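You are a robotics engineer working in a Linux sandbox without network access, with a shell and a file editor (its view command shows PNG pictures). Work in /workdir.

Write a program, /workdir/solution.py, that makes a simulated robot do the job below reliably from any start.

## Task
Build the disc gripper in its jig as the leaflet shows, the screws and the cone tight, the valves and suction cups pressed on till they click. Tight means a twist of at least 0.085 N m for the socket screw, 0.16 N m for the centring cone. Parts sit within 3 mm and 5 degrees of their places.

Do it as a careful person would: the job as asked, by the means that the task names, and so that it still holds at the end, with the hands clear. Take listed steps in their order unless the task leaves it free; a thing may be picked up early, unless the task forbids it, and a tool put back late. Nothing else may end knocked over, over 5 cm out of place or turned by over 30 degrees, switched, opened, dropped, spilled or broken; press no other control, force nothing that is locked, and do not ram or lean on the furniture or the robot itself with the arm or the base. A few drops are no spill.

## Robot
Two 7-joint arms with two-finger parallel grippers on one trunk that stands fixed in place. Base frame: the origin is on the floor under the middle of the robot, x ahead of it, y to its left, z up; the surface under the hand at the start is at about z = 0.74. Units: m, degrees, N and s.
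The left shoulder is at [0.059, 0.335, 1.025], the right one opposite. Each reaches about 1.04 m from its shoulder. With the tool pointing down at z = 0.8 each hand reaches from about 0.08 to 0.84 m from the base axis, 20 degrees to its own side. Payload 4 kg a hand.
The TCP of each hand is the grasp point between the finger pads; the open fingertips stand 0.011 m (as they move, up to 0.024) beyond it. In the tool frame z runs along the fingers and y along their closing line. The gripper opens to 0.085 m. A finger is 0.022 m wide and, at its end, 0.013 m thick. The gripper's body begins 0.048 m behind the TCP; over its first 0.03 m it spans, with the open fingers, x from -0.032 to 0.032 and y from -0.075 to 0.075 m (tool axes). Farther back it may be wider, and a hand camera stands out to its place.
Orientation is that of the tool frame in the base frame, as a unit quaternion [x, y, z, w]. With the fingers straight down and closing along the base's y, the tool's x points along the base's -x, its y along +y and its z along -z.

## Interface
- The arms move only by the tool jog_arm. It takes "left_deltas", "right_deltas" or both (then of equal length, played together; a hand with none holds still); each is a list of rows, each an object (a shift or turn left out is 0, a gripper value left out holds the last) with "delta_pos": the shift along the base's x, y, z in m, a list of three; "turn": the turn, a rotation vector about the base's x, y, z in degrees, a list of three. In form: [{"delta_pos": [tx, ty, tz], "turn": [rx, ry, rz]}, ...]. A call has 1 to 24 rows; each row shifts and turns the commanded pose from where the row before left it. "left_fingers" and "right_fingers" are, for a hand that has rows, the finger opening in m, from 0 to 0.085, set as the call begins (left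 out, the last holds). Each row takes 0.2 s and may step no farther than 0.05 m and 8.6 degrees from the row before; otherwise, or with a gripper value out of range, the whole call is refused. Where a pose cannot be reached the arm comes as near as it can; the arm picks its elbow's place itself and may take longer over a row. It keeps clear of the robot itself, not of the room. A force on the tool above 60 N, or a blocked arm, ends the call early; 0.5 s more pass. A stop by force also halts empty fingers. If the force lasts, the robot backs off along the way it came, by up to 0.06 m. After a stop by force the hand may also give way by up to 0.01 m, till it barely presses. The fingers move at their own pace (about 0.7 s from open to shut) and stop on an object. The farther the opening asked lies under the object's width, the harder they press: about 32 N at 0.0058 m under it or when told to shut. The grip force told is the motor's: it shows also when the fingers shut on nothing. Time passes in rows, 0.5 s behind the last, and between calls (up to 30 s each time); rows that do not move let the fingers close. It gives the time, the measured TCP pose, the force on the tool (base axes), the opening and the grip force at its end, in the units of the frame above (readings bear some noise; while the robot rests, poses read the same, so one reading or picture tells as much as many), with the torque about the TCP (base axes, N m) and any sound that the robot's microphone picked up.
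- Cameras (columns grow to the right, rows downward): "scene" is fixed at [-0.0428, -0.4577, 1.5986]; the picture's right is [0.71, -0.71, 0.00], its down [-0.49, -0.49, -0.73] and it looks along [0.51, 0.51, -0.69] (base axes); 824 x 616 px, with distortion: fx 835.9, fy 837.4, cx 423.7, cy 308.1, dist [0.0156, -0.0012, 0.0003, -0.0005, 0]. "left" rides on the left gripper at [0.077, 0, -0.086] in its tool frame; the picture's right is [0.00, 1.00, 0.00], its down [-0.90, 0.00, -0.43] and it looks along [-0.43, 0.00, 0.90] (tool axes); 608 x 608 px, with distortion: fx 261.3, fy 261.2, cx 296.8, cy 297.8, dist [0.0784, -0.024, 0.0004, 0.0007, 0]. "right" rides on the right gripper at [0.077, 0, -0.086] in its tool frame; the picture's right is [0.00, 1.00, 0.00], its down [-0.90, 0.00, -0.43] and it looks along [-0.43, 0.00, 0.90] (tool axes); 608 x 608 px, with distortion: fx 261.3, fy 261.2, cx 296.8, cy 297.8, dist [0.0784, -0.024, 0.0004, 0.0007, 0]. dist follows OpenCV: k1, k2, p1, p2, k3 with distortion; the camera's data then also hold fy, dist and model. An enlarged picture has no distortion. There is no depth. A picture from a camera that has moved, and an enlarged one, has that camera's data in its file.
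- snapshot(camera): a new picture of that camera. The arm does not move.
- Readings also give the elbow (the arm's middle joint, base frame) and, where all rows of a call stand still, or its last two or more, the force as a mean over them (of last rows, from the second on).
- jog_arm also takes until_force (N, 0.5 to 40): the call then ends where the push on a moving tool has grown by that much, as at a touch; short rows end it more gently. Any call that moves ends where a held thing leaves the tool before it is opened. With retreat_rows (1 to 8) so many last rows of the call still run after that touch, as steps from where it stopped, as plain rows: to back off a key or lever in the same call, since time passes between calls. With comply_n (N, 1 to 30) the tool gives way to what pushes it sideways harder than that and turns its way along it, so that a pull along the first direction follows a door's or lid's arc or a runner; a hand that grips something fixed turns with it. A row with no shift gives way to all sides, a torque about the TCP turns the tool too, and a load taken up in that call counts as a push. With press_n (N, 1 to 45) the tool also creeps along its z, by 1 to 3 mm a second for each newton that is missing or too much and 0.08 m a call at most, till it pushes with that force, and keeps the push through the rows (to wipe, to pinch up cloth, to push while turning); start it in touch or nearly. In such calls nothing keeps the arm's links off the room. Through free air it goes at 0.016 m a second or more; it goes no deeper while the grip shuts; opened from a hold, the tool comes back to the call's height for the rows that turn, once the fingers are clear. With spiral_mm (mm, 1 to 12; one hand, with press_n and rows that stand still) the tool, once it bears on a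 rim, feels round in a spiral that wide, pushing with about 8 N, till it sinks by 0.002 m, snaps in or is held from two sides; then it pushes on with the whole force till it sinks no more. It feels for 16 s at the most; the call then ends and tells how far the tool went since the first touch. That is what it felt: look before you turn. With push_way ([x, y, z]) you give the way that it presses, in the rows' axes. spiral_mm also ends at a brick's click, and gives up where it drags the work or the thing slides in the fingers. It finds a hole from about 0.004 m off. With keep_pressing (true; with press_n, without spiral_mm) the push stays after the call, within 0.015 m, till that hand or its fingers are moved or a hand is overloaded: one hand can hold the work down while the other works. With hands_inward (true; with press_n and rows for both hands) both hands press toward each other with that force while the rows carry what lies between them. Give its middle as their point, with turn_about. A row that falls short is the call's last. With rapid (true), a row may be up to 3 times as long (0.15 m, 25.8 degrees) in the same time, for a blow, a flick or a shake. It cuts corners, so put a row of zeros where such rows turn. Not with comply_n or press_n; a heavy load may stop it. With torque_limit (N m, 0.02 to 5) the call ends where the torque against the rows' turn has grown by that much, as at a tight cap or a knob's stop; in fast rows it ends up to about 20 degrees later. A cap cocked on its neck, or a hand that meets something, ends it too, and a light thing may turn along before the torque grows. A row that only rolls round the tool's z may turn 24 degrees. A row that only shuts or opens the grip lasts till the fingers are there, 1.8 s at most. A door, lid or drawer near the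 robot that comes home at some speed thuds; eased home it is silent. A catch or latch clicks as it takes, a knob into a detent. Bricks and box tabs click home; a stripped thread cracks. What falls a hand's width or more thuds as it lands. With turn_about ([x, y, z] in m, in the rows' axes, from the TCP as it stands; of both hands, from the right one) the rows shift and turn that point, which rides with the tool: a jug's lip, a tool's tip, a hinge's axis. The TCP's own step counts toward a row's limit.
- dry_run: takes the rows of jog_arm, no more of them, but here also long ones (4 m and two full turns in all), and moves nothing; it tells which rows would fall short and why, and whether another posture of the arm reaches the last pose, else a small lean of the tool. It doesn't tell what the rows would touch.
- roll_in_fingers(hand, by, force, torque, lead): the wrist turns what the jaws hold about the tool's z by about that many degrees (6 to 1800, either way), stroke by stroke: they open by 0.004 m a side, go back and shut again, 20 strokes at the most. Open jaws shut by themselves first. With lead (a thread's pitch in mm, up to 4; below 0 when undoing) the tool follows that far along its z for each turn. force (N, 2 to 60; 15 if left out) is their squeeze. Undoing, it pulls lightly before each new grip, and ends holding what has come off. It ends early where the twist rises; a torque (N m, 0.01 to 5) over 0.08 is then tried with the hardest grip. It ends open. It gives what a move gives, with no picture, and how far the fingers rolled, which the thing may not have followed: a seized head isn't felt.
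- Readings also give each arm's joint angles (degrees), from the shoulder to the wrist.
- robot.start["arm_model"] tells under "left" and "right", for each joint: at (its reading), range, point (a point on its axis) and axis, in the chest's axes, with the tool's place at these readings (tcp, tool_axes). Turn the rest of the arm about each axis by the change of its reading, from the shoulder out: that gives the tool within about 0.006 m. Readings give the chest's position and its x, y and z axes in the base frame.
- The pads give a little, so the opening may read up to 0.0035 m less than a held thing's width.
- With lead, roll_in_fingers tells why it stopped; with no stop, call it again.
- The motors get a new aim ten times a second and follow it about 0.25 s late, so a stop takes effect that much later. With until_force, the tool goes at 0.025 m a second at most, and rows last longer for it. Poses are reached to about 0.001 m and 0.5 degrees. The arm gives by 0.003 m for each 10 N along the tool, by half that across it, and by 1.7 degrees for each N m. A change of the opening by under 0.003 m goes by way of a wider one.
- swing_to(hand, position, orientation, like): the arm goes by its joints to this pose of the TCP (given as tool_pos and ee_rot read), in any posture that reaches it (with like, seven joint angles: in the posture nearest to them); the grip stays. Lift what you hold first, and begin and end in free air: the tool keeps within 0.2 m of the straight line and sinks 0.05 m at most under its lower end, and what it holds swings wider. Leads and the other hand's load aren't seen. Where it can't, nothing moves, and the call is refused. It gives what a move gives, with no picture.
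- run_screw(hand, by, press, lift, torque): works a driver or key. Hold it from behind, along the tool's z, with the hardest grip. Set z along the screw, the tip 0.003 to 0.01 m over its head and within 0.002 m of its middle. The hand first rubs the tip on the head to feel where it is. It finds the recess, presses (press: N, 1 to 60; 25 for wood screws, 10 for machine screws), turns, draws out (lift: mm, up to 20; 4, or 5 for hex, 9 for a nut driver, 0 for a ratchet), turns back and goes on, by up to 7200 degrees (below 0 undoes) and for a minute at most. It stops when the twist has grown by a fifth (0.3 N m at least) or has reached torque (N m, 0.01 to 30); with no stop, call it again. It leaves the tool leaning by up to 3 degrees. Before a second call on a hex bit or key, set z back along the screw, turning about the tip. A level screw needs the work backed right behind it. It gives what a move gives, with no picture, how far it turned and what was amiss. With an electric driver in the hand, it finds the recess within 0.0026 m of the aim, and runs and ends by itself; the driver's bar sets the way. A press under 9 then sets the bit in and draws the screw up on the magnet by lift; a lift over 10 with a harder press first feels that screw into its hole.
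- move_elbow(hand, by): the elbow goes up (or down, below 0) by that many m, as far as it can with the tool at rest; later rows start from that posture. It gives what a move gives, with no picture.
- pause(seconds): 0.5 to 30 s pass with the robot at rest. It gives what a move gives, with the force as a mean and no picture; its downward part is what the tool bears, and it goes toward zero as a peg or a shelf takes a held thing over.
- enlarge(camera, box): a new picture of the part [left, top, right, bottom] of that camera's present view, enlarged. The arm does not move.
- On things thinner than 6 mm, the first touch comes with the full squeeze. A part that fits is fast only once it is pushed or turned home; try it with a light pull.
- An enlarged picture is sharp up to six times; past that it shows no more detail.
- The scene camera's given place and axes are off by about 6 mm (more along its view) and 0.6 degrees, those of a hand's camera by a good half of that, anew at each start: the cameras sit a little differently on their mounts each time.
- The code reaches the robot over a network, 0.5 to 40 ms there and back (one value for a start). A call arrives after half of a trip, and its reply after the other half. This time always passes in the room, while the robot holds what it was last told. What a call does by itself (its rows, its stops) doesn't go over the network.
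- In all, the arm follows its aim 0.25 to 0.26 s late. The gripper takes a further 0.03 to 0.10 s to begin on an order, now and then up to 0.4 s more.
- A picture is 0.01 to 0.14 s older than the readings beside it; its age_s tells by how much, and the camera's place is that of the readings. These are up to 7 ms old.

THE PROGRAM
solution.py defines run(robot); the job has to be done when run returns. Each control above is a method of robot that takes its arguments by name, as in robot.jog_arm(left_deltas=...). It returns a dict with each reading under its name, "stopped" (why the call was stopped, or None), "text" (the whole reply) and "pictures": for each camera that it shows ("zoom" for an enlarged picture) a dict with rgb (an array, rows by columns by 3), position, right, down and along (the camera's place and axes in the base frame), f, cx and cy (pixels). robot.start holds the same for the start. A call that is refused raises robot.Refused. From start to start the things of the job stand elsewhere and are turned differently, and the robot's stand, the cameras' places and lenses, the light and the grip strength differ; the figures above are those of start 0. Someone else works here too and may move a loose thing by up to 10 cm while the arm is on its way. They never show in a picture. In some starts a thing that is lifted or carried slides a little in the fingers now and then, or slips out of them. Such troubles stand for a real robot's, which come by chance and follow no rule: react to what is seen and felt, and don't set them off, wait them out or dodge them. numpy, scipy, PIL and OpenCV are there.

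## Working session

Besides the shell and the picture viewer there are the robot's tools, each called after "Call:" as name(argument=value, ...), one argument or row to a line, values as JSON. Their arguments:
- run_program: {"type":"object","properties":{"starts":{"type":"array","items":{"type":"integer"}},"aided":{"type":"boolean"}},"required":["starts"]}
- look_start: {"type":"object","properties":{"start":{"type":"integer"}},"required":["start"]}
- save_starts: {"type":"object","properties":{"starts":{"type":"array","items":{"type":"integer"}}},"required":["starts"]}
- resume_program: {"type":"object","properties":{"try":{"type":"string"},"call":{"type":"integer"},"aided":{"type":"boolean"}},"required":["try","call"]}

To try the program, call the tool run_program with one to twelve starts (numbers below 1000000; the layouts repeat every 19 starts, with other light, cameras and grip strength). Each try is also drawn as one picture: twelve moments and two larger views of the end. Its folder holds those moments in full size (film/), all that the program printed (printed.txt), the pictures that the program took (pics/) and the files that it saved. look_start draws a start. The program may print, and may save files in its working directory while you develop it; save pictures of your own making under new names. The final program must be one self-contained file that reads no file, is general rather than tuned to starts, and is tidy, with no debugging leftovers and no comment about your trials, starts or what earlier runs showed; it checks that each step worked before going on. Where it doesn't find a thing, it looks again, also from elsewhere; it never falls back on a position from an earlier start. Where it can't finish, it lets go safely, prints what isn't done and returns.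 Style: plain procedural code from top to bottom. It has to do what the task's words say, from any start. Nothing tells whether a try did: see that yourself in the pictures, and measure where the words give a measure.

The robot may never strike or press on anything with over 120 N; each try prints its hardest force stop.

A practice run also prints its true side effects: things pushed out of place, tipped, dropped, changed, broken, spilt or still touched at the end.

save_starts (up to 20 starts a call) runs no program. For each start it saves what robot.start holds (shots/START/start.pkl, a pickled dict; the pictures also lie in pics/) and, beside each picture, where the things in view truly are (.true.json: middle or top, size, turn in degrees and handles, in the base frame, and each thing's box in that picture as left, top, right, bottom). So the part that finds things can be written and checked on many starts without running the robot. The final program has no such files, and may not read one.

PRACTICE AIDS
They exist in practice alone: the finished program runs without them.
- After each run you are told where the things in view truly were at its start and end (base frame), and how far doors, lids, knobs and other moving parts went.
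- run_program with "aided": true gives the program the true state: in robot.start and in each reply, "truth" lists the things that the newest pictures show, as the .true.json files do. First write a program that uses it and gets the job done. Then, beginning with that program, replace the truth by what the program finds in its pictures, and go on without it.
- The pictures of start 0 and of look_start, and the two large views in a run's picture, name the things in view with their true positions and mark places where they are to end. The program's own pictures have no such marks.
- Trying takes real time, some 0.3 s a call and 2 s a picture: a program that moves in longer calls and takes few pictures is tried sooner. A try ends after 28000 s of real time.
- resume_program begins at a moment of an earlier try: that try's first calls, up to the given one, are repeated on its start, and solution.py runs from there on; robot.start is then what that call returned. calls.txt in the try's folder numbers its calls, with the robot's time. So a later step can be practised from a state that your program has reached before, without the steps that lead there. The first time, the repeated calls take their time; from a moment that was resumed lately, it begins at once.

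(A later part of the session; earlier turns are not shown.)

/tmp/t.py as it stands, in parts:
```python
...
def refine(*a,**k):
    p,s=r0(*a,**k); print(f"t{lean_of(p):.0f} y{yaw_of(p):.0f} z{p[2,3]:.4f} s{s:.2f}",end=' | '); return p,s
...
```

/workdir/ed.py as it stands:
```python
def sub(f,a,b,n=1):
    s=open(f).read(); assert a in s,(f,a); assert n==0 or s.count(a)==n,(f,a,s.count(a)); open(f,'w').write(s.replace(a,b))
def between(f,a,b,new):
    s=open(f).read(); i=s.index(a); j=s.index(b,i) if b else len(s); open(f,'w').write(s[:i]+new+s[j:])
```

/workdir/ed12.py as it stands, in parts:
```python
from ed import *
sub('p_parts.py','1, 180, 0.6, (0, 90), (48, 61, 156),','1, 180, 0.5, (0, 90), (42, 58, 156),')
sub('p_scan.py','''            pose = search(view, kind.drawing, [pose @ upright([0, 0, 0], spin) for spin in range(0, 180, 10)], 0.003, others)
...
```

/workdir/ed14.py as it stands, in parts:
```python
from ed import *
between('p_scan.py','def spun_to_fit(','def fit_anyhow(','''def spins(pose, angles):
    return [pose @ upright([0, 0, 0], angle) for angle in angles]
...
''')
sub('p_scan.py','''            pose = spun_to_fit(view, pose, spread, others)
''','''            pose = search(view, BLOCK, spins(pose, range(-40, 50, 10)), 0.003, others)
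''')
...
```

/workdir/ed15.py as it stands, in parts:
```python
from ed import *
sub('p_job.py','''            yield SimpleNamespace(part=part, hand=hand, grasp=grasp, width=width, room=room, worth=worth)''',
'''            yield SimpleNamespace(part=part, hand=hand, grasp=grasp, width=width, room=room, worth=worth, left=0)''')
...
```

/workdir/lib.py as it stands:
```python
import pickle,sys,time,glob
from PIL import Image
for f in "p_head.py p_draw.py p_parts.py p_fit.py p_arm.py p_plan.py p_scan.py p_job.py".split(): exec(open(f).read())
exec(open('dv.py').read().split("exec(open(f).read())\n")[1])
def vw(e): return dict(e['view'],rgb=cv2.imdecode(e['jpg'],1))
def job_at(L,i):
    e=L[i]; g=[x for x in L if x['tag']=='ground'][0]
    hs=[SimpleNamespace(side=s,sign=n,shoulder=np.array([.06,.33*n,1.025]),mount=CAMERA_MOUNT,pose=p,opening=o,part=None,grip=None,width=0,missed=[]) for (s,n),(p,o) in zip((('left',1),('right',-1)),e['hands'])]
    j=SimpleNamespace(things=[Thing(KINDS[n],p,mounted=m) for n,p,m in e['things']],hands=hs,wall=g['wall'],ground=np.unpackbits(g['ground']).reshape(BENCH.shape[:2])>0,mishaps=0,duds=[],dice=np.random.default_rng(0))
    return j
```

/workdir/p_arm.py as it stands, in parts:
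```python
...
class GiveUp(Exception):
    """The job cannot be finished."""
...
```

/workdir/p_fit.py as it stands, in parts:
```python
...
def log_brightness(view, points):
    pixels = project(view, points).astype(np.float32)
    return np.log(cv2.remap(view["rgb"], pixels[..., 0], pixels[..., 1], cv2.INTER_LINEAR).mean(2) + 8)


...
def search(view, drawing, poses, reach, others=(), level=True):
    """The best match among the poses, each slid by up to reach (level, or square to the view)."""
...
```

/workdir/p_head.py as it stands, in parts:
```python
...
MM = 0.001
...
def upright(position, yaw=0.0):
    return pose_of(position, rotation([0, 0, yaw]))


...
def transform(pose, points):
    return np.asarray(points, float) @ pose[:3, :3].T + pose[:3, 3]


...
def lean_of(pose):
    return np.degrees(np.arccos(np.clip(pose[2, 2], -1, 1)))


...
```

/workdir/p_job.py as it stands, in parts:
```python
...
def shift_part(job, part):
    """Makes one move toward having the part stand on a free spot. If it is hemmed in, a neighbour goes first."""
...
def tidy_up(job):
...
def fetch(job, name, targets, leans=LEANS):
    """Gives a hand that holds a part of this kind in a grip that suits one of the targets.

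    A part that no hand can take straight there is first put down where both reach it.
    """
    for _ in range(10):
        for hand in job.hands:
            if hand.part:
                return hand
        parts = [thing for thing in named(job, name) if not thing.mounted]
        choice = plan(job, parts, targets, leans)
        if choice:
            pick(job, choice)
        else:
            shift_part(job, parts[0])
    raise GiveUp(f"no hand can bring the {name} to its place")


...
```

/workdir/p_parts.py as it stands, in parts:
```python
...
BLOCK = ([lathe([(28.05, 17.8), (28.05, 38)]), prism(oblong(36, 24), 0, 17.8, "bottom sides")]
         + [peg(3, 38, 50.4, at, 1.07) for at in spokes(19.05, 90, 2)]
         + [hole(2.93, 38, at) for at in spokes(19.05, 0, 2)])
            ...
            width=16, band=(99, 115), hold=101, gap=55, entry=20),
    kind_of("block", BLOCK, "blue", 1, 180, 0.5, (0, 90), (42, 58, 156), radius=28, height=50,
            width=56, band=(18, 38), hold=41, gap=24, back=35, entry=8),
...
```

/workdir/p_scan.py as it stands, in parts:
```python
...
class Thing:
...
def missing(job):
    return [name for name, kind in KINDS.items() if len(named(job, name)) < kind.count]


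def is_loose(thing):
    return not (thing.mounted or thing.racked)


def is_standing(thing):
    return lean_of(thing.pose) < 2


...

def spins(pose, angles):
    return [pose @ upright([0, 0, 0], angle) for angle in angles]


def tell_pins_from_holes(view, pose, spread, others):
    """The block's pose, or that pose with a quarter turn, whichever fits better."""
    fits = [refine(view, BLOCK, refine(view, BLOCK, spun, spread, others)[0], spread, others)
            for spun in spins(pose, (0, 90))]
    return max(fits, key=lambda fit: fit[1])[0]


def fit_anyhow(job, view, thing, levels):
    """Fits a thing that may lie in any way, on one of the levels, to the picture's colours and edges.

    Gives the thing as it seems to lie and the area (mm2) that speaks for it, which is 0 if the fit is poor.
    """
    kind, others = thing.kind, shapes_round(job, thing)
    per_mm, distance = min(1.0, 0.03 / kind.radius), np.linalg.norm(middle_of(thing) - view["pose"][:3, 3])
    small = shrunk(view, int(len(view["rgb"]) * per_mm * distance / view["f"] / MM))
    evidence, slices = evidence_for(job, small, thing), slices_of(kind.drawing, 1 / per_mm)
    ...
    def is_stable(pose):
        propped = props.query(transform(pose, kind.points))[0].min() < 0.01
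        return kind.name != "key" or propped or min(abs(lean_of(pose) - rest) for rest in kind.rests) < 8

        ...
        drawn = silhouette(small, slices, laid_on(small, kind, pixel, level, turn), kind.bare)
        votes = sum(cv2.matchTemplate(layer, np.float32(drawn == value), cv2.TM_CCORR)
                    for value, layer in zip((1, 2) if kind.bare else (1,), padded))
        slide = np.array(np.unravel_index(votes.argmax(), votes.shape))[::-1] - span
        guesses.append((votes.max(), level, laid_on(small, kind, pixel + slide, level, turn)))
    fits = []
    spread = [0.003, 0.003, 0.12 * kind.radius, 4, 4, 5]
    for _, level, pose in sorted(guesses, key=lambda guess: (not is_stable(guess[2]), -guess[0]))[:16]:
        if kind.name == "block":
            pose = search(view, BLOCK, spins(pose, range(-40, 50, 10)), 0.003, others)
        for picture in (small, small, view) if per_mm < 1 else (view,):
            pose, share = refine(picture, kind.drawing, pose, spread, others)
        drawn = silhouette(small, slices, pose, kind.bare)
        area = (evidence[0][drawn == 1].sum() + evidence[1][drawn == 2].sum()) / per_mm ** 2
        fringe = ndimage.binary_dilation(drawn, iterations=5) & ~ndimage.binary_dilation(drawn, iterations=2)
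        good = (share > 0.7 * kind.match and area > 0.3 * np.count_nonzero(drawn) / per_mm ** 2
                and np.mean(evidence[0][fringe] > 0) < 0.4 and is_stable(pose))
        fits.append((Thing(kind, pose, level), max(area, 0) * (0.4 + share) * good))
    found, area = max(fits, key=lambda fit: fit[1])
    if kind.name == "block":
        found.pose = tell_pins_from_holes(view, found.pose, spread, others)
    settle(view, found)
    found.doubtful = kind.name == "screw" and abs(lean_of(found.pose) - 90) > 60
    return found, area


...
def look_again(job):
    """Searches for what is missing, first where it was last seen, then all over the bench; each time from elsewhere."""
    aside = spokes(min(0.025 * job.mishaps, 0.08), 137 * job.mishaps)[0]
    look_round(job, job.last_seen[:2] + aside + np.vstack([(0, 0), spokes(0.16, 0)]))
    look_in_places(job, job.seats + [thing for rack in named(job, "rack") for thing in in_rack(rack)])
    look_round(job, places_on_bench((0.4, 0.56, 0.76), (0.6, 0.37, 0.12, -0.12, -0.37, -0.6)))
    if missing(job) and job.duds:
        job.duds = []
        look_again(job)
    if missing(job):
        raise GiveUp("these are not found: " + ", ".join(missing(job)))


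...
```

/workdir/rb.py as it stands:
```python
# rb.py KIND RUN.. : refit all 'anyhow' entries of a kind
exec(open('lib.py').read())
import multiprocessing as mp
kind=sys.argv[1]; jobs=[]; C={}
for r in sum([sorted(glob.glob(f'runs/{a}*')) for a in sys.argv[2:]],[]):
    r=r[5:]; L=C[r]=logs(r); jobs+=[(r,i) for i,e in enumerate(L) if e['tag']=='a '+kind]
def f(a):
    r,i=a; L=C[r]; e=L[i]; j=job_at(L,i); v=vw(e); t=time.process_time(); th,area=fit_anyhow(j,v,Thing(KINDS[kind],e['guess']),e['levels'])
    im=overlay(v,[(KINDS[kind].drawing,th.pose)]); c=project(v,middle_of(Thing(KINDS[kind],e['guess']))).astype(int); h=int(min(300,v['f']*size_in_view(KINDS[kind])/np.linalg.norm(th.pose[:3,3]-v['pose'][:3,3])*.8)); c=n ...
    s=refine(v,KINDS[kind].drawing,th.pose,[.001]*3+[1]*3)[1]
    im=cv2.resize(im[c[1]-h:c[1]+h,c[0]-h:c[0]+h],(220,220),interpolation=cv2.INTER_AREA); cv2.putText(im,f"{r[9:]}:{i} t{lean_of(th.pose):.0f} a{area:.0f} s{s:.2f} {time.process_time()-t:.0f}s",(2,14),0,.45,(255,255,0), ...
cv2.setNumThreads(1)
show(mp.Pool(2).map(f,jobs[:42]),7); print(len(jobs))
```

Call:
run_program(
  starts=[4,3,9,11,13,16],
)

```text
start 4: the program ran to its end; ended at 436 s after 199 calls; force stops 0; side effects: none; picture: runs/038_start4/film.png
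truly, at the start (base frame, m): wrist block middle [0.411, 0.077, 0.765], turned -28.0 degrees; cross plate middle [0.623, 0.282, 0.759], turned -56.0 degrees; coil spring middle [0.681, -0.063, 0.751], turned -60.0 degrees; coil spring middle [0.476, -0.101, 0.751], turned 105.0 degrees; coil spring middle [0.442, -0.216, 0.751], turned 129.0 degrees; coil spring middle [0.435, -0.14, 0.751], turned -48.0 degrees; socket screw middle [0.638, -0.12, 0.775], turned -90.0 degrees; socket screw middle [0.638, -0.16, 0.775], turned -90.0 degrees; centring cone middle [0.693, 0.039, 0.764], turned 132.0 degrees; red air valve middle [0.474, 0.321, 0.752], turned -25.0 degrees; red air valve middle [0.6, 0.414, 0.752], turned 132.0 degrees; red air valve middle [0.416, 0.254, 0.752], turned 92.0 degrees; red air valve middle [0.582, 0.152, 0.752], turned 89.0 degrees; suction cup middle [0.701, -0.209, 0.751], turned 1.0 degrees; suction cup middle [0.527, -0.235, 0.751], turned 34.0 degrees; suction cup middle [0.385, -0.186, 0.751], turned -137.0 degrees
truly, at the end (base frame, m): wrist block middle [0.518, 0.07, 0.79], turned -90.0 degrees; cross plate middle [0.619, 0.145, 0.777], turned 10.0 degrees; coil spring middle [0.476, -0.101, 0.751], turned 105.0 degrees; coil spring middle [0.442, -0.216, 0.751], turned 129.0 degrees; coil spring middle [0.435, -0.14, 0.751], turned -48.0 degrees; socket screw middle [0.638, -0.12, 0.775], turned -90.0 degrees; socket screw middle [0.638, -0.16, 0.775], turned -90.0 degrees; centring cone middle [0.693, 0.039, 0.764], turned 132.0 degrees; red air valve middle [0.474, 0.321, 0.752], turned -25.0 degrees; red air valve middle [0.6, 0.414, 0.752], turned 132.0 degrees; red air valve middle [0.416, 0.254, 0.752], turned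 92.0 degrees; red air valve middle [0.586, 0.153, 0.753], turned 88.0 degrees; suction cup middle [0.701, -0.209, 0.751], turned 1.0 degrees; suction cup middle [0.527, -0.235, 0.751], turned 34.0 degrees; suction cup middle [0.385, -0.186, 0.751], turned -137.0 degrees; suction cup middle [0.415, -0.351, 0.751], turned 99.0 degrees
Trying again, as the block has slipped from the fingers.
Trying again, as the plate has slipped from the fingers.
Trying again, as the valve is not where it was.
Stopped, as these are not found: valve. Still to do: drops.

start 3: the program ran to its end; ended at 1134 s after 346 calls; force stops 0; side effects: none; picture: runs/038_start3/film.png
truly, at the start (base frame, m): wrist block middle [0.636, -0.101, 0.765], turned 17.0 degrees; cross plate middle [0.612, 0.221, 0.759], turned 91.0 degrees; coil spring middle [0.727, -0.108, 0.751], turned -129.0 degrees; coil spring middle [0.634, -0.19, 0.751], turned -137.0 degrees; coil spring middle [0.62, -0.282, 0.751], turned 90.0 degrees; coil spring middle [0.517, -0.47, 0.751], turned 159.0 degrees; socket screw middle [0.688, -0.27, 0.775], turned -90.0 degrees; socket screw middle [0.688, -0.31, 0.775], turned -90.0 degrees; centring cone middle [0.545, -0.16, 0.764], turned 80.0 degrees; red air valve middle [0.505, 0.233, 0.752], turned -22.0 degrees; red air valve middle [0.613, 0.121, 0.752], turned 45.0 degrees; red air valve middle [0.461, 0.174, 0.752], turned 143.0 degrees; red air valve middle [0.469, 0.012, 0.752], turned 133.0 degrees; suction cup middle [0.509, -0.404, 0.751], turned -101.0 degrees; suction cup middle [0.496, -0.237, 0.751], turned 41.0 degrees; suction cup middle [0.6, 0.024, 0.751], turned 81.0 degrees
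truly, at the end (base frame, m): wrist block middle [0.568, -0.08, 0.79], turned -90.0 degrees; cross plate middle [0.569, -0.08, 0.822], turned 0.0 degrees; coil spring middle [0.727, -0.108, 0.751], turned -129.0 degrees; coil spring middle [0.634, -0.19, 0.751], turned -137.0 degrees; coil spring middle [0.62, -0.282, 0.751], turned 90.0 degrees; coil spring middle [0.517, -0.47, 0.751], turned 159.0 degrees; socket screw middle [0.688, -0.27, 0.775], turned -90.0 degrees; socket screw middle [0.688, -0.31, 0.775], turned -90.0 degrees; centring cone middle [0.516, -0.226, 0.764], turned 15.0 degrees; red air valve middle [0.505, 0.233, 0.752], turned -22.0 degrees; red air valve middle [0.612, 0.121, 0.752], turned 43.0 degrees; red air valve middle [0.461, 0.174, 0.752], turned 143.0 degrees; red air valve middle [0.469, 0.012, 0.752], turned 133.0 degrees; suction cup middle [0.509, -0.404, 0.751], turned -101.0 degrees; suction cup middle [0.486, -0.249, 0.751], turned 26.0 degrees; suction cup middle [0.6, 0.024, 0.751], turned 81.0 degrees
Trying again, as the plate is not where it was.
Trying again, as the block has slipped from the fingers.
Trying again, as the block does not go in.
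Trying again, as the block has shifted in the fingers.
Trying again, as the block has shifted in the fingers.
Trying again, as the block has shifted in the fingers.
Trying again, as the block is not where it was.
Trying again, as the block is not where it was.
Trying again, as the block has shifted in the fingers.
Trying again, as the block is not where it was.
Trying again, as the block does not go in.
Trying again, as the block does not stand where it was put.
Trying again, as the plate has slipped from the fingers.
Trying again, as the plate has slipped from the fingers.
Trying again, as the valve is not where it was.

start 9: the program ran to its end; ended at 423 s after 198 calls; force stops 0; side effects: grip wrist on the floor; picture: runs/038_start9/film.png
truly, at the start (base frame, m): wrist block middle [0.47, 0.16, 0.765], turned -58.0 degrees; cross plate middle [0.6, 0.16, 0.759], turned -175.0 degrees; coil spring middle [0.513, -0.075, 0.751], turned -128.0 degrees; coil spring middle [0.779, -0.054, 0.751], turned -105.0 degrees; coil spring middle [0.461, -0.269, 0.751], turned -101.0 degrees; coil spring middle [0.728, -0.072, 0.751], turned -91.0 degrees; socket screw middle [0.688, -0.22, 0.775], turned -90.0 degrees; socket screw middle [0.688, -0.26, 0.775], turned -90.0 degrees; centring cone middle [0.531, -0.192, 0.764], turned -137.0 degrees; red air valve middle [0.459, 0.28, 0.752], turned -74.0 degrees; red air valve middle [0.606, 0.436, 0.752], turned 7.0 degrees; red air valve middle [0.504, 0.339, 0.752], turned 69.0 degrees; red air valve middle [0.648, 0.301, 0.752], turned -165.0 degrees; suction cup middle [0.635, -0.091, 0.751], turned 93.0 degrees; suction cup middle [0.729, -0.127, 0.751], turned 7.0 degrees; suction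 cup middle [0.462, -0.06, 0.751], turned 105.0 degrees
truly, at the end (base frame, m): wrist block middle [-0.922, 1.005, 0.026], turned -83.0 degrees; cross plate middle [0.629, 0.164, 0.759], turned -135.0 degrees; coil spring middle [0.463, -0.143, 0.751], turned -97.0 degrees; coil spring middle [0.779, -0.054, 0.751], turned -105.0 degrees; coil spring middle [0.728, -0.072, 0.751], turned -91.0 degrees; socket screw middle [0.688, -0.22, 0.775], turned -90.0 degrees; socket screw middle [0.688, -0.26, 0.775], turned -90.0 degrees; centring cone middle [0.531, -0.192, 0.764], turned -137.0 degrees; red air valve middle [0.459, 0.28, 0.752], turned -74.0 degrees; red air valve middle [0.606, 0.436, 0.752], turned 7.0 degrees; red air valve middle [0.504, 0.339, 0.752], turned 69.0 degrees; red air valve middle [0.648, 0.301, 0.752], turned -165.0 degrees; suction cup middle [0.457, 0.071, 0.751], turned -117.0 degrees; suction cup middle [0.729, -0.127, 0.751], turned 7.0 degrees; suction cup middle [0.462, -0.06, 0.751], turned 105.0 degrees; suction cup middle [0.611, -0.407, 0.751], turned 10.0 degrees
Trying again, as the block has slipped from the fingers.
Stopped, as these are not found: block. Still to do: drops.

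start 11: the program ran to its end; ended at 610 s after 203 calls; force stops 0; side effects: none; picture: runs/038_start11/film.png
truly, at the start (base frame, m): wrist block middle [0.543, -0.012, 0.765], turned 108.0 degrees; cross plate middle [0.559, 0.445, 0.759], turned 102.0 degrees; coil spring middle [0.403, -0.259, 0.751], turned 105.0 degrees; coil spring middle [0.492, -0.139, 0.751], turned 97.0 degrees; coil spring middle [0.658, -0.06, 0.751], turned 139.0 degrees; coil spring middle [0.632, 0.033, 0.751], turned -78.0 degrees; socket screw middle [0.588, -0.12, 0.775], turned -90.0 degrees; socket screw middle [0.588, -0.16, 0.775], turned -90.0 degrees; centring cone middle [0.606, 0.138, 0.764], turned 41.0 degrees; red air valve middle [0.473, 0.308, 0.752], turned -136.0 degrees; red air valve middle [0.437, 0.175, 0.752], turned -130.0 degrees; red air valve middle [0.367, 0.012, 0.752], turned -169.0 degrees; red air valve middle [0.563, 0.206, 0.752], turned 9.0 degrees; suction cup middle [0.337, 0.2, 0.751], turned -77.0 degrees; suction cup middle [0.356, -0.085, 0.751], turned -54.0 degrees; suction cup middle [0.412, -0.139, 0.751], turned 36.0 degrees
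truly, at the end (base frame, m): wrist block middle [0.468, 0.07, 0.79], turned -90.0 degrees; cross plate middle [0.468, 0.07, 0.822], turned 0.0 degrees; coil spring middle [0.403, -0.259, 0.751], turned 105.0 degrees; coil spring middle [0.492, -0.139, 0.751], turned 97.0 degrees; coil spring middle [0.658, -0.06, 0.751], turned 139.0 degrees; coil spring middle [0.632, 0.033, 0.751], turned -78.0 degrees; socket screw middle [0.588, -0.12, 0.775], turned -90.0 degrees; socket screw middle [0.588, -0.16, 0.775], turned -90.0 degrees; centring cone middle [0.606, 0.138, 0.764], turned 41.0 degrees; red air valve middle [0.473, 0.308, 0.752], turned -136.0 degrees; red air valve middle [0.437, 0.175, 0.752], turned -130.0 degrees; red air valve middle [0.367, 0.012, 0.752], turned -169.0 degrees; red air valve middle [0.512, -0.064, 0.752], turned -65.0 degrees; suction cup middle [0.337, 0.2, 0.751], turned -77.0 degrees; suction cup middle [0.356, -0.085, 0.751], turned -54.0 degrees; suction cup middle [0.412, -0.139, 0.751], turned 36.0 degrees
Trying again, as the block has slipped from the fingers.
Trying again, as the block is not where it was.
Trying again, as the plate has slipped from the fingers.
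Trying again, as the plate has slipped from the fingers.
Trying again, as the plate has slipped from the fingers.

start 13: the program ran to its end; ended at 599 s after 206 calls; force stops 0; side effects: none; picture: runs/038_start13/film.png
truly, at the start (base frame, m): wrist block middle [0.647, 0.063, 0.765], turned -29.0 degrees; cross plate middle [0.705, 0.329, 0.759], turned 142.0 degrees; coil spring middle [0.56, -0.285, 0.751], turned 117.0 degrees; coil spring middle [0.669, -0.027, 0.751], turned -102.0 degrees; coil spring middle [0.491, 0.089, 0.751], turned -161.0 degrees; coil spring middle [0.624, -0.383, 0.751], turned 80.0 degrees; socket screw middle [0.688, -0.17, 0.775], turned -90.0 degrees; socket screw middle [0.688, -0.21, 0.775], turned -90.0 degrees; centring cone middle [0.496, -0.099, 0.764], turned -168.0 degrees; red air valve middle [0.416, 0.206, 0.752], turned -108.0 degrees; red air valve middle [0.528, 0.118, 0.752], turned -95.0 degrees; red air valve middle [0.53, 0.267, 0.752], turned 174.0 degrees; red air valve middle [0.457, 0.008, 0.752], turned 84.0 degrees; suction cup middle [0.628, -0.102, 0.751], turned -122.0 degrees; suction cup middle [0.712, -0.091, 0.751], turned 31.0 degrees; suction cup middle [0.505, -0.168, 0.751], turned 45.0 degrees
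truly, at the end (base frame, m): wrist block middle [0.568, 0.02, 0.79], turned 90.0 degrees; cross plate middle [0.568, 0.02, 0.822], turned -180.0 degrees; coil spring middle [0.56, -0.285, 0.751], turned 117.0 degrees; coil spring middle [0.449, 0.069, 0.751], turned 50.0 degrees; coil spring middle [0.447, -0.047, 0.751], turned -156.0 degrees; coil spring middle [0.624, -0.383, 0.751], turned 80.0 degrees; socket screw middle [0.688, -0.17, 0.775], turned -90.0 degrees; socket screw middle [0.688, -0.21, 0.775], turned -90.0 degrees; centring cone middle [0.496, -0.099, 0.764], turned -168.0 degrees; red air valve middle [0.416, 0.206, 0.752], turned -108.0 degrees; red air valve middle [0.528, 0.118, 0.752], turned -95.0 degrees; red air valve middle [0.53, 0.267, 0.752], turned 174.0 degrees; red air valve middle [0.457, 0.008, 0.752], turned 84.0 degrees; suction cup middle [0.628, -0.102, 0.751], turned -122.0 degrees; suction cup middle [0.712, -0.091, 0.751], turned 31.0 degrees; suction cup middle [0.505, -0.168, 0.751], turned 45.0 degrees
Trying again, as the block has slipped from the fingers.
Trying again, as the block does not go in.
Trying again, as the plate has slipped from the fingers.
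Trying again, as the plate has slipped from the fingers.

start 16: the program crashed; ended at 171 s after 63 calls; force stops 0; side effects: none; picture: runs/038_start16/film.png
truly, at the start (base frame, m): wrist block middle [0.629, 0.179, 0.765], turned -174.0 degrees; cross plate middle [0.78, 0.321, 0.759], turned -85.0 degrees; coil spring middle [0.657, 0.123, 0.751], turned -124.0 degrees; coil spring middle [0.717, -0.071, 0.751], turned 53.0 degrees; coil spring middle [0.786, -0.041, 0.751], turned 56.0 degrees; coil spring middle [0.593, -0.26, 0.751], turned 166.0 degrees; socket screw middle [0.738, -0.17, 0.775], turned -90.0 degrees; socket screw middle [0.738, -0.21, 0.775], turned -90.0 degrees; centring cone middle [0.642, 0.282, 0.764], turned -11.0 degrees; red air valve middle [0.52, 0.522, 0.752], turned 158.0 degrees; red air valve middle [0.65, 0.44, 0.752], turned 155.0 degrees; red air valve middle [0.717, 0.062, 0.752], turned -82.0 degrees; red air valve middle [0.604, 0.401, 0.752], turned -154.0 degrees; suction cup middle [0.729, 0.186, 0.751], turned -20.0 degrees; suction cup middle [0.667, 0.078, 0.751], turned 110.0 degrees; suction cup middle [0.602, -0.111, 0.751], turned 95.0 degrees
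truly, at the end (base frame, m): wrist block middle [0.629, 0.179, 0.765], turned -174.0 degrees; cross plate middle [0.78, 0.321, 0.759], turned -85.0 degrees; coil spring middle [0.657, 0.123, 0.751], turned -124.0 degrees; coil spring middle [0.717, -0.071, 0.751], turned 53.0 degrees; coil spring middle [0.786, -0.041, 0.751], turned 56.0 degrees; coil spring middle [0.593, -0.26, 0.751], turned 166.0 degrees; socket screw middle [0.738, -0.17, 0.775], turned -90.0 degrees; socket screw middle [0.738, -0.21, 0.775], turned -90.0 degrees; centring cone middle [0.642, 0.282, 0.764], turned -11.0 degrees; red air valve middle [0.52, 0.522, 0.752], turned 158.0 degrees; red air valve middle [0.65, 0.44, 0.752], turned 155.0 degrees; red air valve middle [0.519, 0.147, 0.752], turned -82.0 degrees; red air valve middle [0.604, 0.401, 0.752], turned -154.0 degrees; suction cup middle [0.729, 0.186, 0.751], turned -20.0 degrees; suction cup middle [0.516, -0.104, 0.751], turned 81.0 degrees; suction cup middle [0.602, -0.111, 0.751], turned 95.0 degrees
Traceback (most recent call last):
  File "solution.py", line 2145, in run
    try: _run(robot)
         ~~~~^^^^^^^
  File "solution.py", line 2055, in run
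    step(job)
    ~~~~^^^^^
  File "solution.py", line 2214, in stud
    insist(job,once); note('RESULT','stud','ok')
    ~~~~~~^^^^^^^^^^
  File "solution.py", line 1994, in insist
    return step(job, *arguments)
  File "solution.py", line 2213, in once
    c=best_hold(job,named(job,'plate')[0]); pick(job,c); empty_hands(job); look_again(job)
                                            ~~~~^^^^^^^
  File "solution.py", line 1555, in pick
    hand, part, grasp = choice.hand, choice.part, choice.grasp
                        ^^^^^^^^^^^
AttributeError: 'NoneType' object has no attribute 'hand'
```

```bash
cd /workdir; python3 dr.py 038 | cut -c1-2500
```

```text
038_start11 
 stud: h:l0,>0 <plate13 453,468,764 t0> => ok 40s
 block: drop@543,-12,839 <block16 582,-22,768 t90 NONE> <block18 575,-42,749 t156> h:r-15,>90 UNSEEN:block20 !!#62 the block is not where it was <block21 577,-30,768 t90 NONE> <block24 582,-23,768 t90> h:l-35,>0 <block27 511,-67,775 t0> => ok 166s
 plate: drop@456,433,830 <plate34 458,434,764 t0> => ok 29s
 plate: drop@502,107,871 <plate37 530,170,769 t5> <valve38 561,208,752 t0> <cone39 605,138,773 t0> <valve40 436,175,752 t0> h:l35,>0 <valve43 515,-62,752 t0> SWING#151 !!#157 the plate has slipped from the fingers <plate46 526,169,767 t5> <cone47 606,137,773 t0> <valve48 438,174,752 t0> <plate51 452,470,765 t0> => ok 186s => ok 238s
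038_start13 
 stud: h:l0,>0 <plate13 690,243,764 t0> => ok 40s
 block: drop@598,58,851 <block16 611,153,757 t157> <plate17 690,242,764 t0> h:l-15,>91 h:l-35,>0 <block20 463,149,768 t90> <spring23 447,-47,751 t0> h:l-35,>0 <block26 457,146,775 t0> => ok 183s !!#114 the block does not go in <block31 460,146,775 t0> <spring34 450,68,751 t0>
 plate: drop@645,119,852 <plate41 644,118,764 t0> => ok 31s
 plate: drop@643,118,820 <plate44 644,119,763 t0> => ok 42s => ok 93s
038_start16 
 stud: h:plateNone
038_start3 
 stud: h:l0,>0 UNSEEN:plate11 !!#29 the plate is not where it was <plate12 600,305,764 t0> => ok 23s
 block: drop@560,-113,861 <block15 570,-232,775 t0> <cup16 570,-274,751 t0> <cone17 516,-227,773 t0> <cup18 486,-251,751 t0> <block19 570,-232,775 t0> => ok 40s !!#63 the block does not go in <block24 520,99,775 t0> UNSEEN:block27 !!#79 the block has shifted in the fingers <block28 521,97,775 t0> UNSEEN:block31 !!#96 the block has shifted in the fingers <block32 522,99,775 t0> UNSEEN:block35 !!#113 the block has shifted in the fingers <block36 525,97,756 t157> h:l-15,>90 UNSEEN:block38 !!#124 the block is not where it was <block39 519,98,775 t0> UNSEEN:block41 !!#130 the block is not where it was <block42 518,97,775 t0> UNSEEN:block45 !!#143 the block has shifted in the fingers <block46 523,103,752 t161> h:l-15,>93 UNSEEN:block48 !!#155 the block is not where it was <block49 521,97,775 t0> !!#172 the block does not go in <block54 519,95,775 t0> UNSEEN:block59 UNSEEN:block61 UNSEEN:block63 !!#199 the block does not stand where it was put <block64 570,-78,791 t161> h:l35,>91 h:l-35,>0 <block67 516,99,768 t90> h:l55,>0 <block70 520,98,775 t0>
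 plate: drop@605,52,858 <plate77 606,74,778 t13> <cup78 599,28,751 t0> <valve79 612,121,752 t0> h:cupNone <plate82 662,276,763 t0> => ok 101s
 plate: drop@638,121,846 <plate85 652,135,780 t16> <valve86 617,131,748 t90 NONE> !!#294 the valve is not where it was <valve87 616,123,752 t0 NONE> <valve91 616,124,752 t0> <plate92 651,135,780 t16> <plate95 661,280,764 t0> => ok 102s => ok 149s
038_start4 
 stud: h:l0,>0 <plate12 628,278,764 t0> => ok 38s
 block: drop@412,78,841 <block15 410,78,775 t0> => ok 34s
 plate: drop@576,122,865 <plate22 619,144,780 t17> <valve23 592,163,748 t90 NONE> !!#80 the valve is not where it was SWING#90 <valve27 585,155,752 t0 NONE> SWING#123 SWING#142 SWING#193
038_start9 
 stud: h:l0,>0 <plate18 629,164,766 t0> => ok 36s
 block: drop@536,-13,860 (thud, thud, thud, thud) UNSEEN:block26 SWING#138 UNSEEN:block51
```

```bash
cd /workdir; cat sv.py; grep -n "block" runs/038_start3/trace.txt | grep -v "^.*#" | cut -c1-170 | sed -n 1,45p; python3 sv.py 038_start3:19 21 22 24 26 27 28 36 59 64 70 73
```

```text
# sv.py RUN:i RUN:j ... : show logged views with overlay
exec(open('lib.py').read())
ims=[]; C={}
for a in sys.argv[1:]:
    if ':' in a: r,a=a.split(':'); L=C.setdefault(r,None) or logs(r); C[r]=L
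    e=L[int(a)]; v=vw(e); o=[]
    if 'hand' in e and 'pose' in e: o=[(KINDS[n].drawing,p) for n,p in e['things'] if np.linalg.norm(p[:2,3]-e['pose'][:2,3])<.13]+[(hand_shapes(e['opening']),e['hand'])]
    im=overlay(v,[(KEY_TIP if e['tag']=='tip' else SCREW_HEAD if e['tag']=='head' else KINDS[e['kind']].drawing,e['pose'])] if 'pose' in e else [],others=o); cv2.putText(im,f"{r[4:]}:{a} {e['tag']}",(3,20),0,.7,(255,255,0),2); ims.append(im)
c=min(len(ims),3 if len(ims)<7 else 4); show(ims,c,w=450 if c==3 else 340 if c==4 else 600)
18:  scan 5 8.8 + [('jig', 567, -80, 740, 0), ('block', 635, -101, 740, 0), ('cup', 599, 24, 740, 0), ('spring', 633, -190, 740, 0), ('spring', 726, -108, 740, 0)] - [] c
40:TEST block
41:== block ('right', 6.9, 6.9, 0) 0.1
44:  measure block 14 [ 0.9 -0.3 -0.4 -0.1  0.1 -0.3] [ 636.2 -101.5  739.6] 0.96 
49:DROP block [0.5597, -0.113, 0.8609]
50:!! TROUBLE the block has slipped from the fingers
54:  anyhow block 15 [ 570.5 -231.5  775. ] tilt 0 head -96 lv 0.74 area 4992 18.1
58:  anyhow block 19 [ 570.4 -231.5  775. ] tilt 0 head -96 lv 0.74 area 4367 16.9
59:  scan 20 39.7 + [('block', 570, -232, 740, 0), ('cone', 516, -227, 740, 0)] - [('cone', 545, -162, 740, 0)] cut 0
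60:RESULT block ok
61:== block ('right', 6.8, 6.8, 0) 0.2
63:  measure block 21 [-0.1  1.4 -2.8  0.2  0.1 -4. ] [ 570.3 -230.1  737.2] 0.55 
69:  grip block 22 [-0.2  0.   2.5 -0.   1.7  0.4] [-0.2  0.  43.5] 0.52 
74:!! TROUBLE the block does not go in
83:  anyhow block 24 [519.8  98.6 775. ] tilt 0 head 15 lv 0.74 area 4310 15.8
84:  scan 25 16.3 + [('block', 520, 99, 740, 0)] - [] cut 0
85:== block ('left', 6.9, 6.9, 0) 0.3
87:  measure block 26 [ 0.3 -0.8 -4.1 -0.   0.   0.1] [520.1  97.7 735.9] 0.61 
93:  grip block 27 [0. 0. 0. 0. 0. 0.] [ 0.7  0.1 40. ] 0.46 UNSEEN
94:!! TROUBLE the block has shifted in the fingers
101:  anyhow block 28 [520.6  96.7 775. ] tilt 0 head 47 lv 0.74 area 3637 15.3
102:  scan 29 15.8 + [('block', 521, 97, 740, 0)] - [] cut 0
103:== block ('left', 6.9, 6.9, 0) 0.4
106:  measure block 30 [-0.3  0.8 -4.4  0.   0.1  3.9] [520.4  97.6 735.6] 0.61 
112:  grip block 31 [0. 0. 0. 0. 0. 0.] [-0.7 -0.2 40.2] 0.44 UNSEEN
113:!! TROUBLE the block has shifted in the fingers
120:  anyhow block 32 [521.7  99.3 775. ] tilt 0 head -144 lv 0.74 area 3840 15.0
121:  scan 33 15.6 + [('block', 522, 99, 740, 0)] - [] cut 0
122:== block ('right', 6.9, 6.9, 0) 0.3
125:  measure block 34 [ 1.1 -0.4 -2.1 -0.  -0.1 -5.2] [522.8  98.9 737.9] 0.52 
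131:  grip block 35 [0. 0. 0. 0. 0. 0.] [ 0.4 -0.1 41.3] 0.44 UNSEEN
132:!! TROUBLE the block has shifted in the fingers
140:  anyhow block 36 [525.4  97.3 756.2] tilt 157 head 0 lv 0.74 area 5240 15.3
141:  scan 37 15.8 + [('block', 511, 97, 788, 157)] - [] cut 0
142:== block None 0.0
143:=h block 157 ('left', 42.3, -15, 'left', 90, 'w', np.float64(55.8)) 0.3
145:  measure block 38 [ 2.6 -0.8  0.  -0.   0.   3.3] [511.5  97.2 788.4] 0.33 UNSEEN
146:!! TROUBLE the block is not where it was
149:  anyhow block 39 [519.4  98.2 775. ] tilt 0 head 169 lv 0.74 area 3520 15.6
150:  scan 40 16.2 + [('block', 519, 98, 740, 0)] - [] cut 0
151:== block ('left', 6.9, 6.9, 0) 0.4
153:  measure block 41 [ 0.1 -0.2 -3.6  0.1  0.1 -4. ] [519.4  98.2 740. ] 0.48 UNSEEN
154:!! TROUBLE the block is not where it was
157:  anyhow block 42 [517.8  97.4 775. ] tilt 0 head -60 lv 0.74 area 4332 13.1
158:  scan 43 13.7 + [('block', 518, 97, 740, 0)] - [] cut 0
```

View /tmp/a.png

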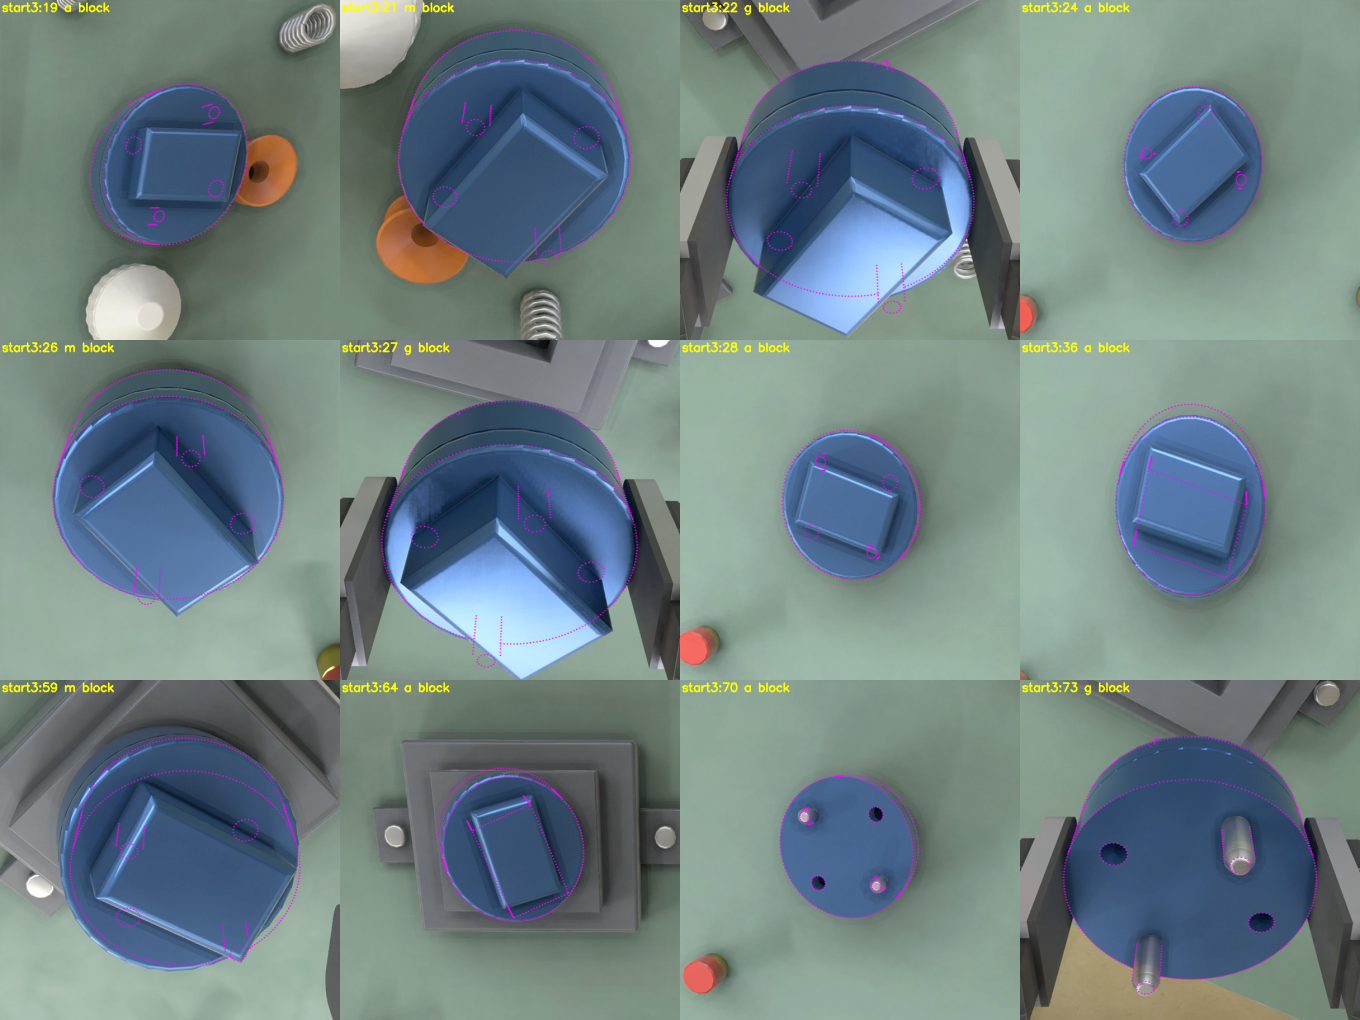

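```bash
cd /workdir; cat > ed16.py <<'E'
from ed import *
sub('p_parts.py','1, 180, 0.5, (0, 90), (42, 58, 156),','1, 180, 0.55, (0, 90), (42, 58, 156, 180),')
sub('p_scan.py','''    """Searches for what is missing, first where it was last seen, then all over the bench; each time from elsewhere."""''',
'''    """Searches for what is missing, first where it was last seen, then all over the bench; each time from elsewhere.

    A part may stay missing as long as a fallen one, which has to be moved anyway, may be lying on it.
    """''')
sub('p_scan.py','''    if missing(job):
        raise GiveUp("these are''','''    may_hide = any(is_loose(thing) and not is_standing(thing) for thing in job.things)
    if {"jig", "rack"} & set(missing(job)) or missing(job) and not may_hide:
        raise GiveUp("these are''')
sub('p_job.py','''            shift_part(job, parts[0])
''','''            shift_part(job, parts[0])
            tidy_up(job)
''')
E
python3 ed16.py; grep -n "block" runs/038_start13/trace.txt | grep -v "^.*#" | cut -c1-130 | sed -n 14,32p; sed -i 's/show(mp.Pool(2).map(f,jobs\[:42\]),7)/show(mp.Pool(2).map(f,jobs[:42]),8)/' rb.py;  OMP_NUM_THREADS=1 python3 rb.py block 038_start3 038_start13 038_start11
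```

```text
82:  scan 21 12.8 + [('block', 437, 126, 768, 90)] - [] cut 0
100:== block None 0.0
101:=h block 90 ('left', 13.5, -35, 'left', 0, 'w', np.float64(56.1)) 0.4
104:  measure block 25 [ 1.9 -0.6 -0.3 -0.1  0.1 -0.1] [438.6 125.2 767.7] 0.7 
114:  anyhow block 26 [457.2 146.5 775. ] tilt 0 head 23 lv 0.74 area 4681 13.1
115:  scan 27 13.6 + [('block', 457, 146, 740, 0)] - [] cut 0
116:RESULT block ok
117:== block ('left', 6.9, 6.9, 0) 0.3
119:  measure block 28 [ 0.5  1.8 -0.4 -0.   0.2 -0.5] [457.7 148.2 739.6] 0.77 
125:  grip block 29 [ 1.2 -0.3 -0.   0.7 -0.4  0.5] [ 1.2 -0.3 41. ] 0.66 
130:!! TROUBLE the block does not go in
138:  anyhow block 31 [460.1 145.6 775. ] tilt 0 head -2 lv 0.74 area 5817 12.8
139:  scan 32 13.3 + [('block', 460, 146, 740, 0)] - [] cut 0
160:== block ('left', 6.9, 6.9, 0) 0.4
162:  measure block 36 [ 0.6  0.5  1.2  0.  -0.2 -0.1] [460.8 146.1 741.2] 0.91 
168:  grip block 37 [-0.2  0.   1.1 -0.2 -0.  -0.7] [-0.2  0.  42.1] 0.87 
175:  measure block 39 [-0.5 -0.7  0.3 -0.1 -0.1 -0. ] [568.3  19.2 765.3] 0.92 
224:  measure block 48 [-0.7  0.5 -0.1 -0.1 -0.  -0. ] [567.6  19.7 765.2] 0.97 
23
```

View /tmp/a.png

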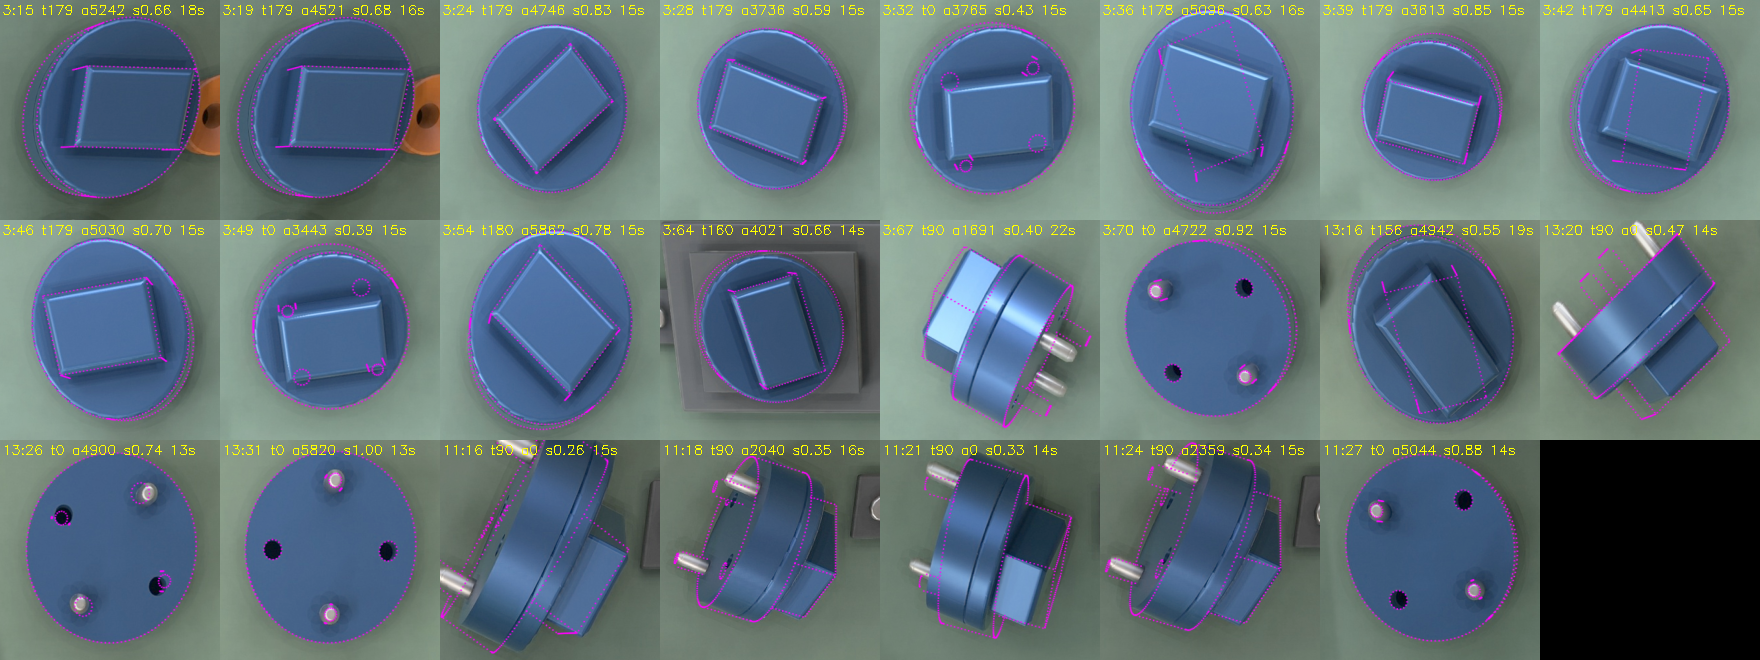

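```bash
cd /workdir; cat > ed17.py <<'E'
from ed import *
between('p_scan.py','def spins(','def fit_anyhow(','''def pin_contrast(view, pose):
    """How much lighter the places of the block's pins are than those of its holes."""
    spots = np.array([[(0, 19, 48), (0, -19, 48)], [(19, 0, 38), (-19, 0, 38)]]) * MM
    pins, holes = log_brightness(view, transform(pose, spots))
    return pins.mean() - holes.mean()


def spun_to_fit(view, pose, spread, others):
    """Finds how the block is turned about its axis, of which its outline tells little."""
    pose, _ = refine(view, BLOCK, search(view, BLOCK, [pose], 0.004, others), spread, others)
    spins = [pose @ upright([0, 0, 0], angle) for angle in range(0, 180, 6)]
    if lean_of(pose) < 120:
        spins = [max(spins, key=lambda spin: pin_contrast(view, spin))]
    return search(view, BLOCK, spins, 0.003, others)


''')
sub('p_scan.py','''            pose = search(view, BLOCK, spins(pose, range(-40, 50, 10)), 0.003, others)
''','''            pose = spun_to_fit(view, pose, spread, others)
''')
sub('p_scan.py','''    if kind.name == "block":
        found.pose = tell_pins_from_holes(view, found.pose, spread, others)
''','')
sub('p_scan.py','''and is_stable(pose))
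''','''and is_stable(pose)
                and (kind.name != "block" or lean_of(pose) > 20 or pin_contrast(view, pose) > 1))
''')
E
python3 ed17.py; sed -i 's/jobs\[:42\]/jobs[:66]/; s/,8); print/,10); print/; s/(220,220)/(180,180)/; s/ {time.process_time()-t:.0f}s"/"/' rb.py; (OMP_NUM_THREADS=1 timeout 1500 python3 rb.py block 038_start3 038_start13 038_start11 037 > /tmp/rb.out 2>&1 &); sleep 575; cat /tmp/rb.out
```

```text
(no output)
```

```bash
for i in $(seq 110); do pgrep -f rb.py >/dev/null || break; sleep 5; done; cat /tmp/rb.out
```

```text
66
```

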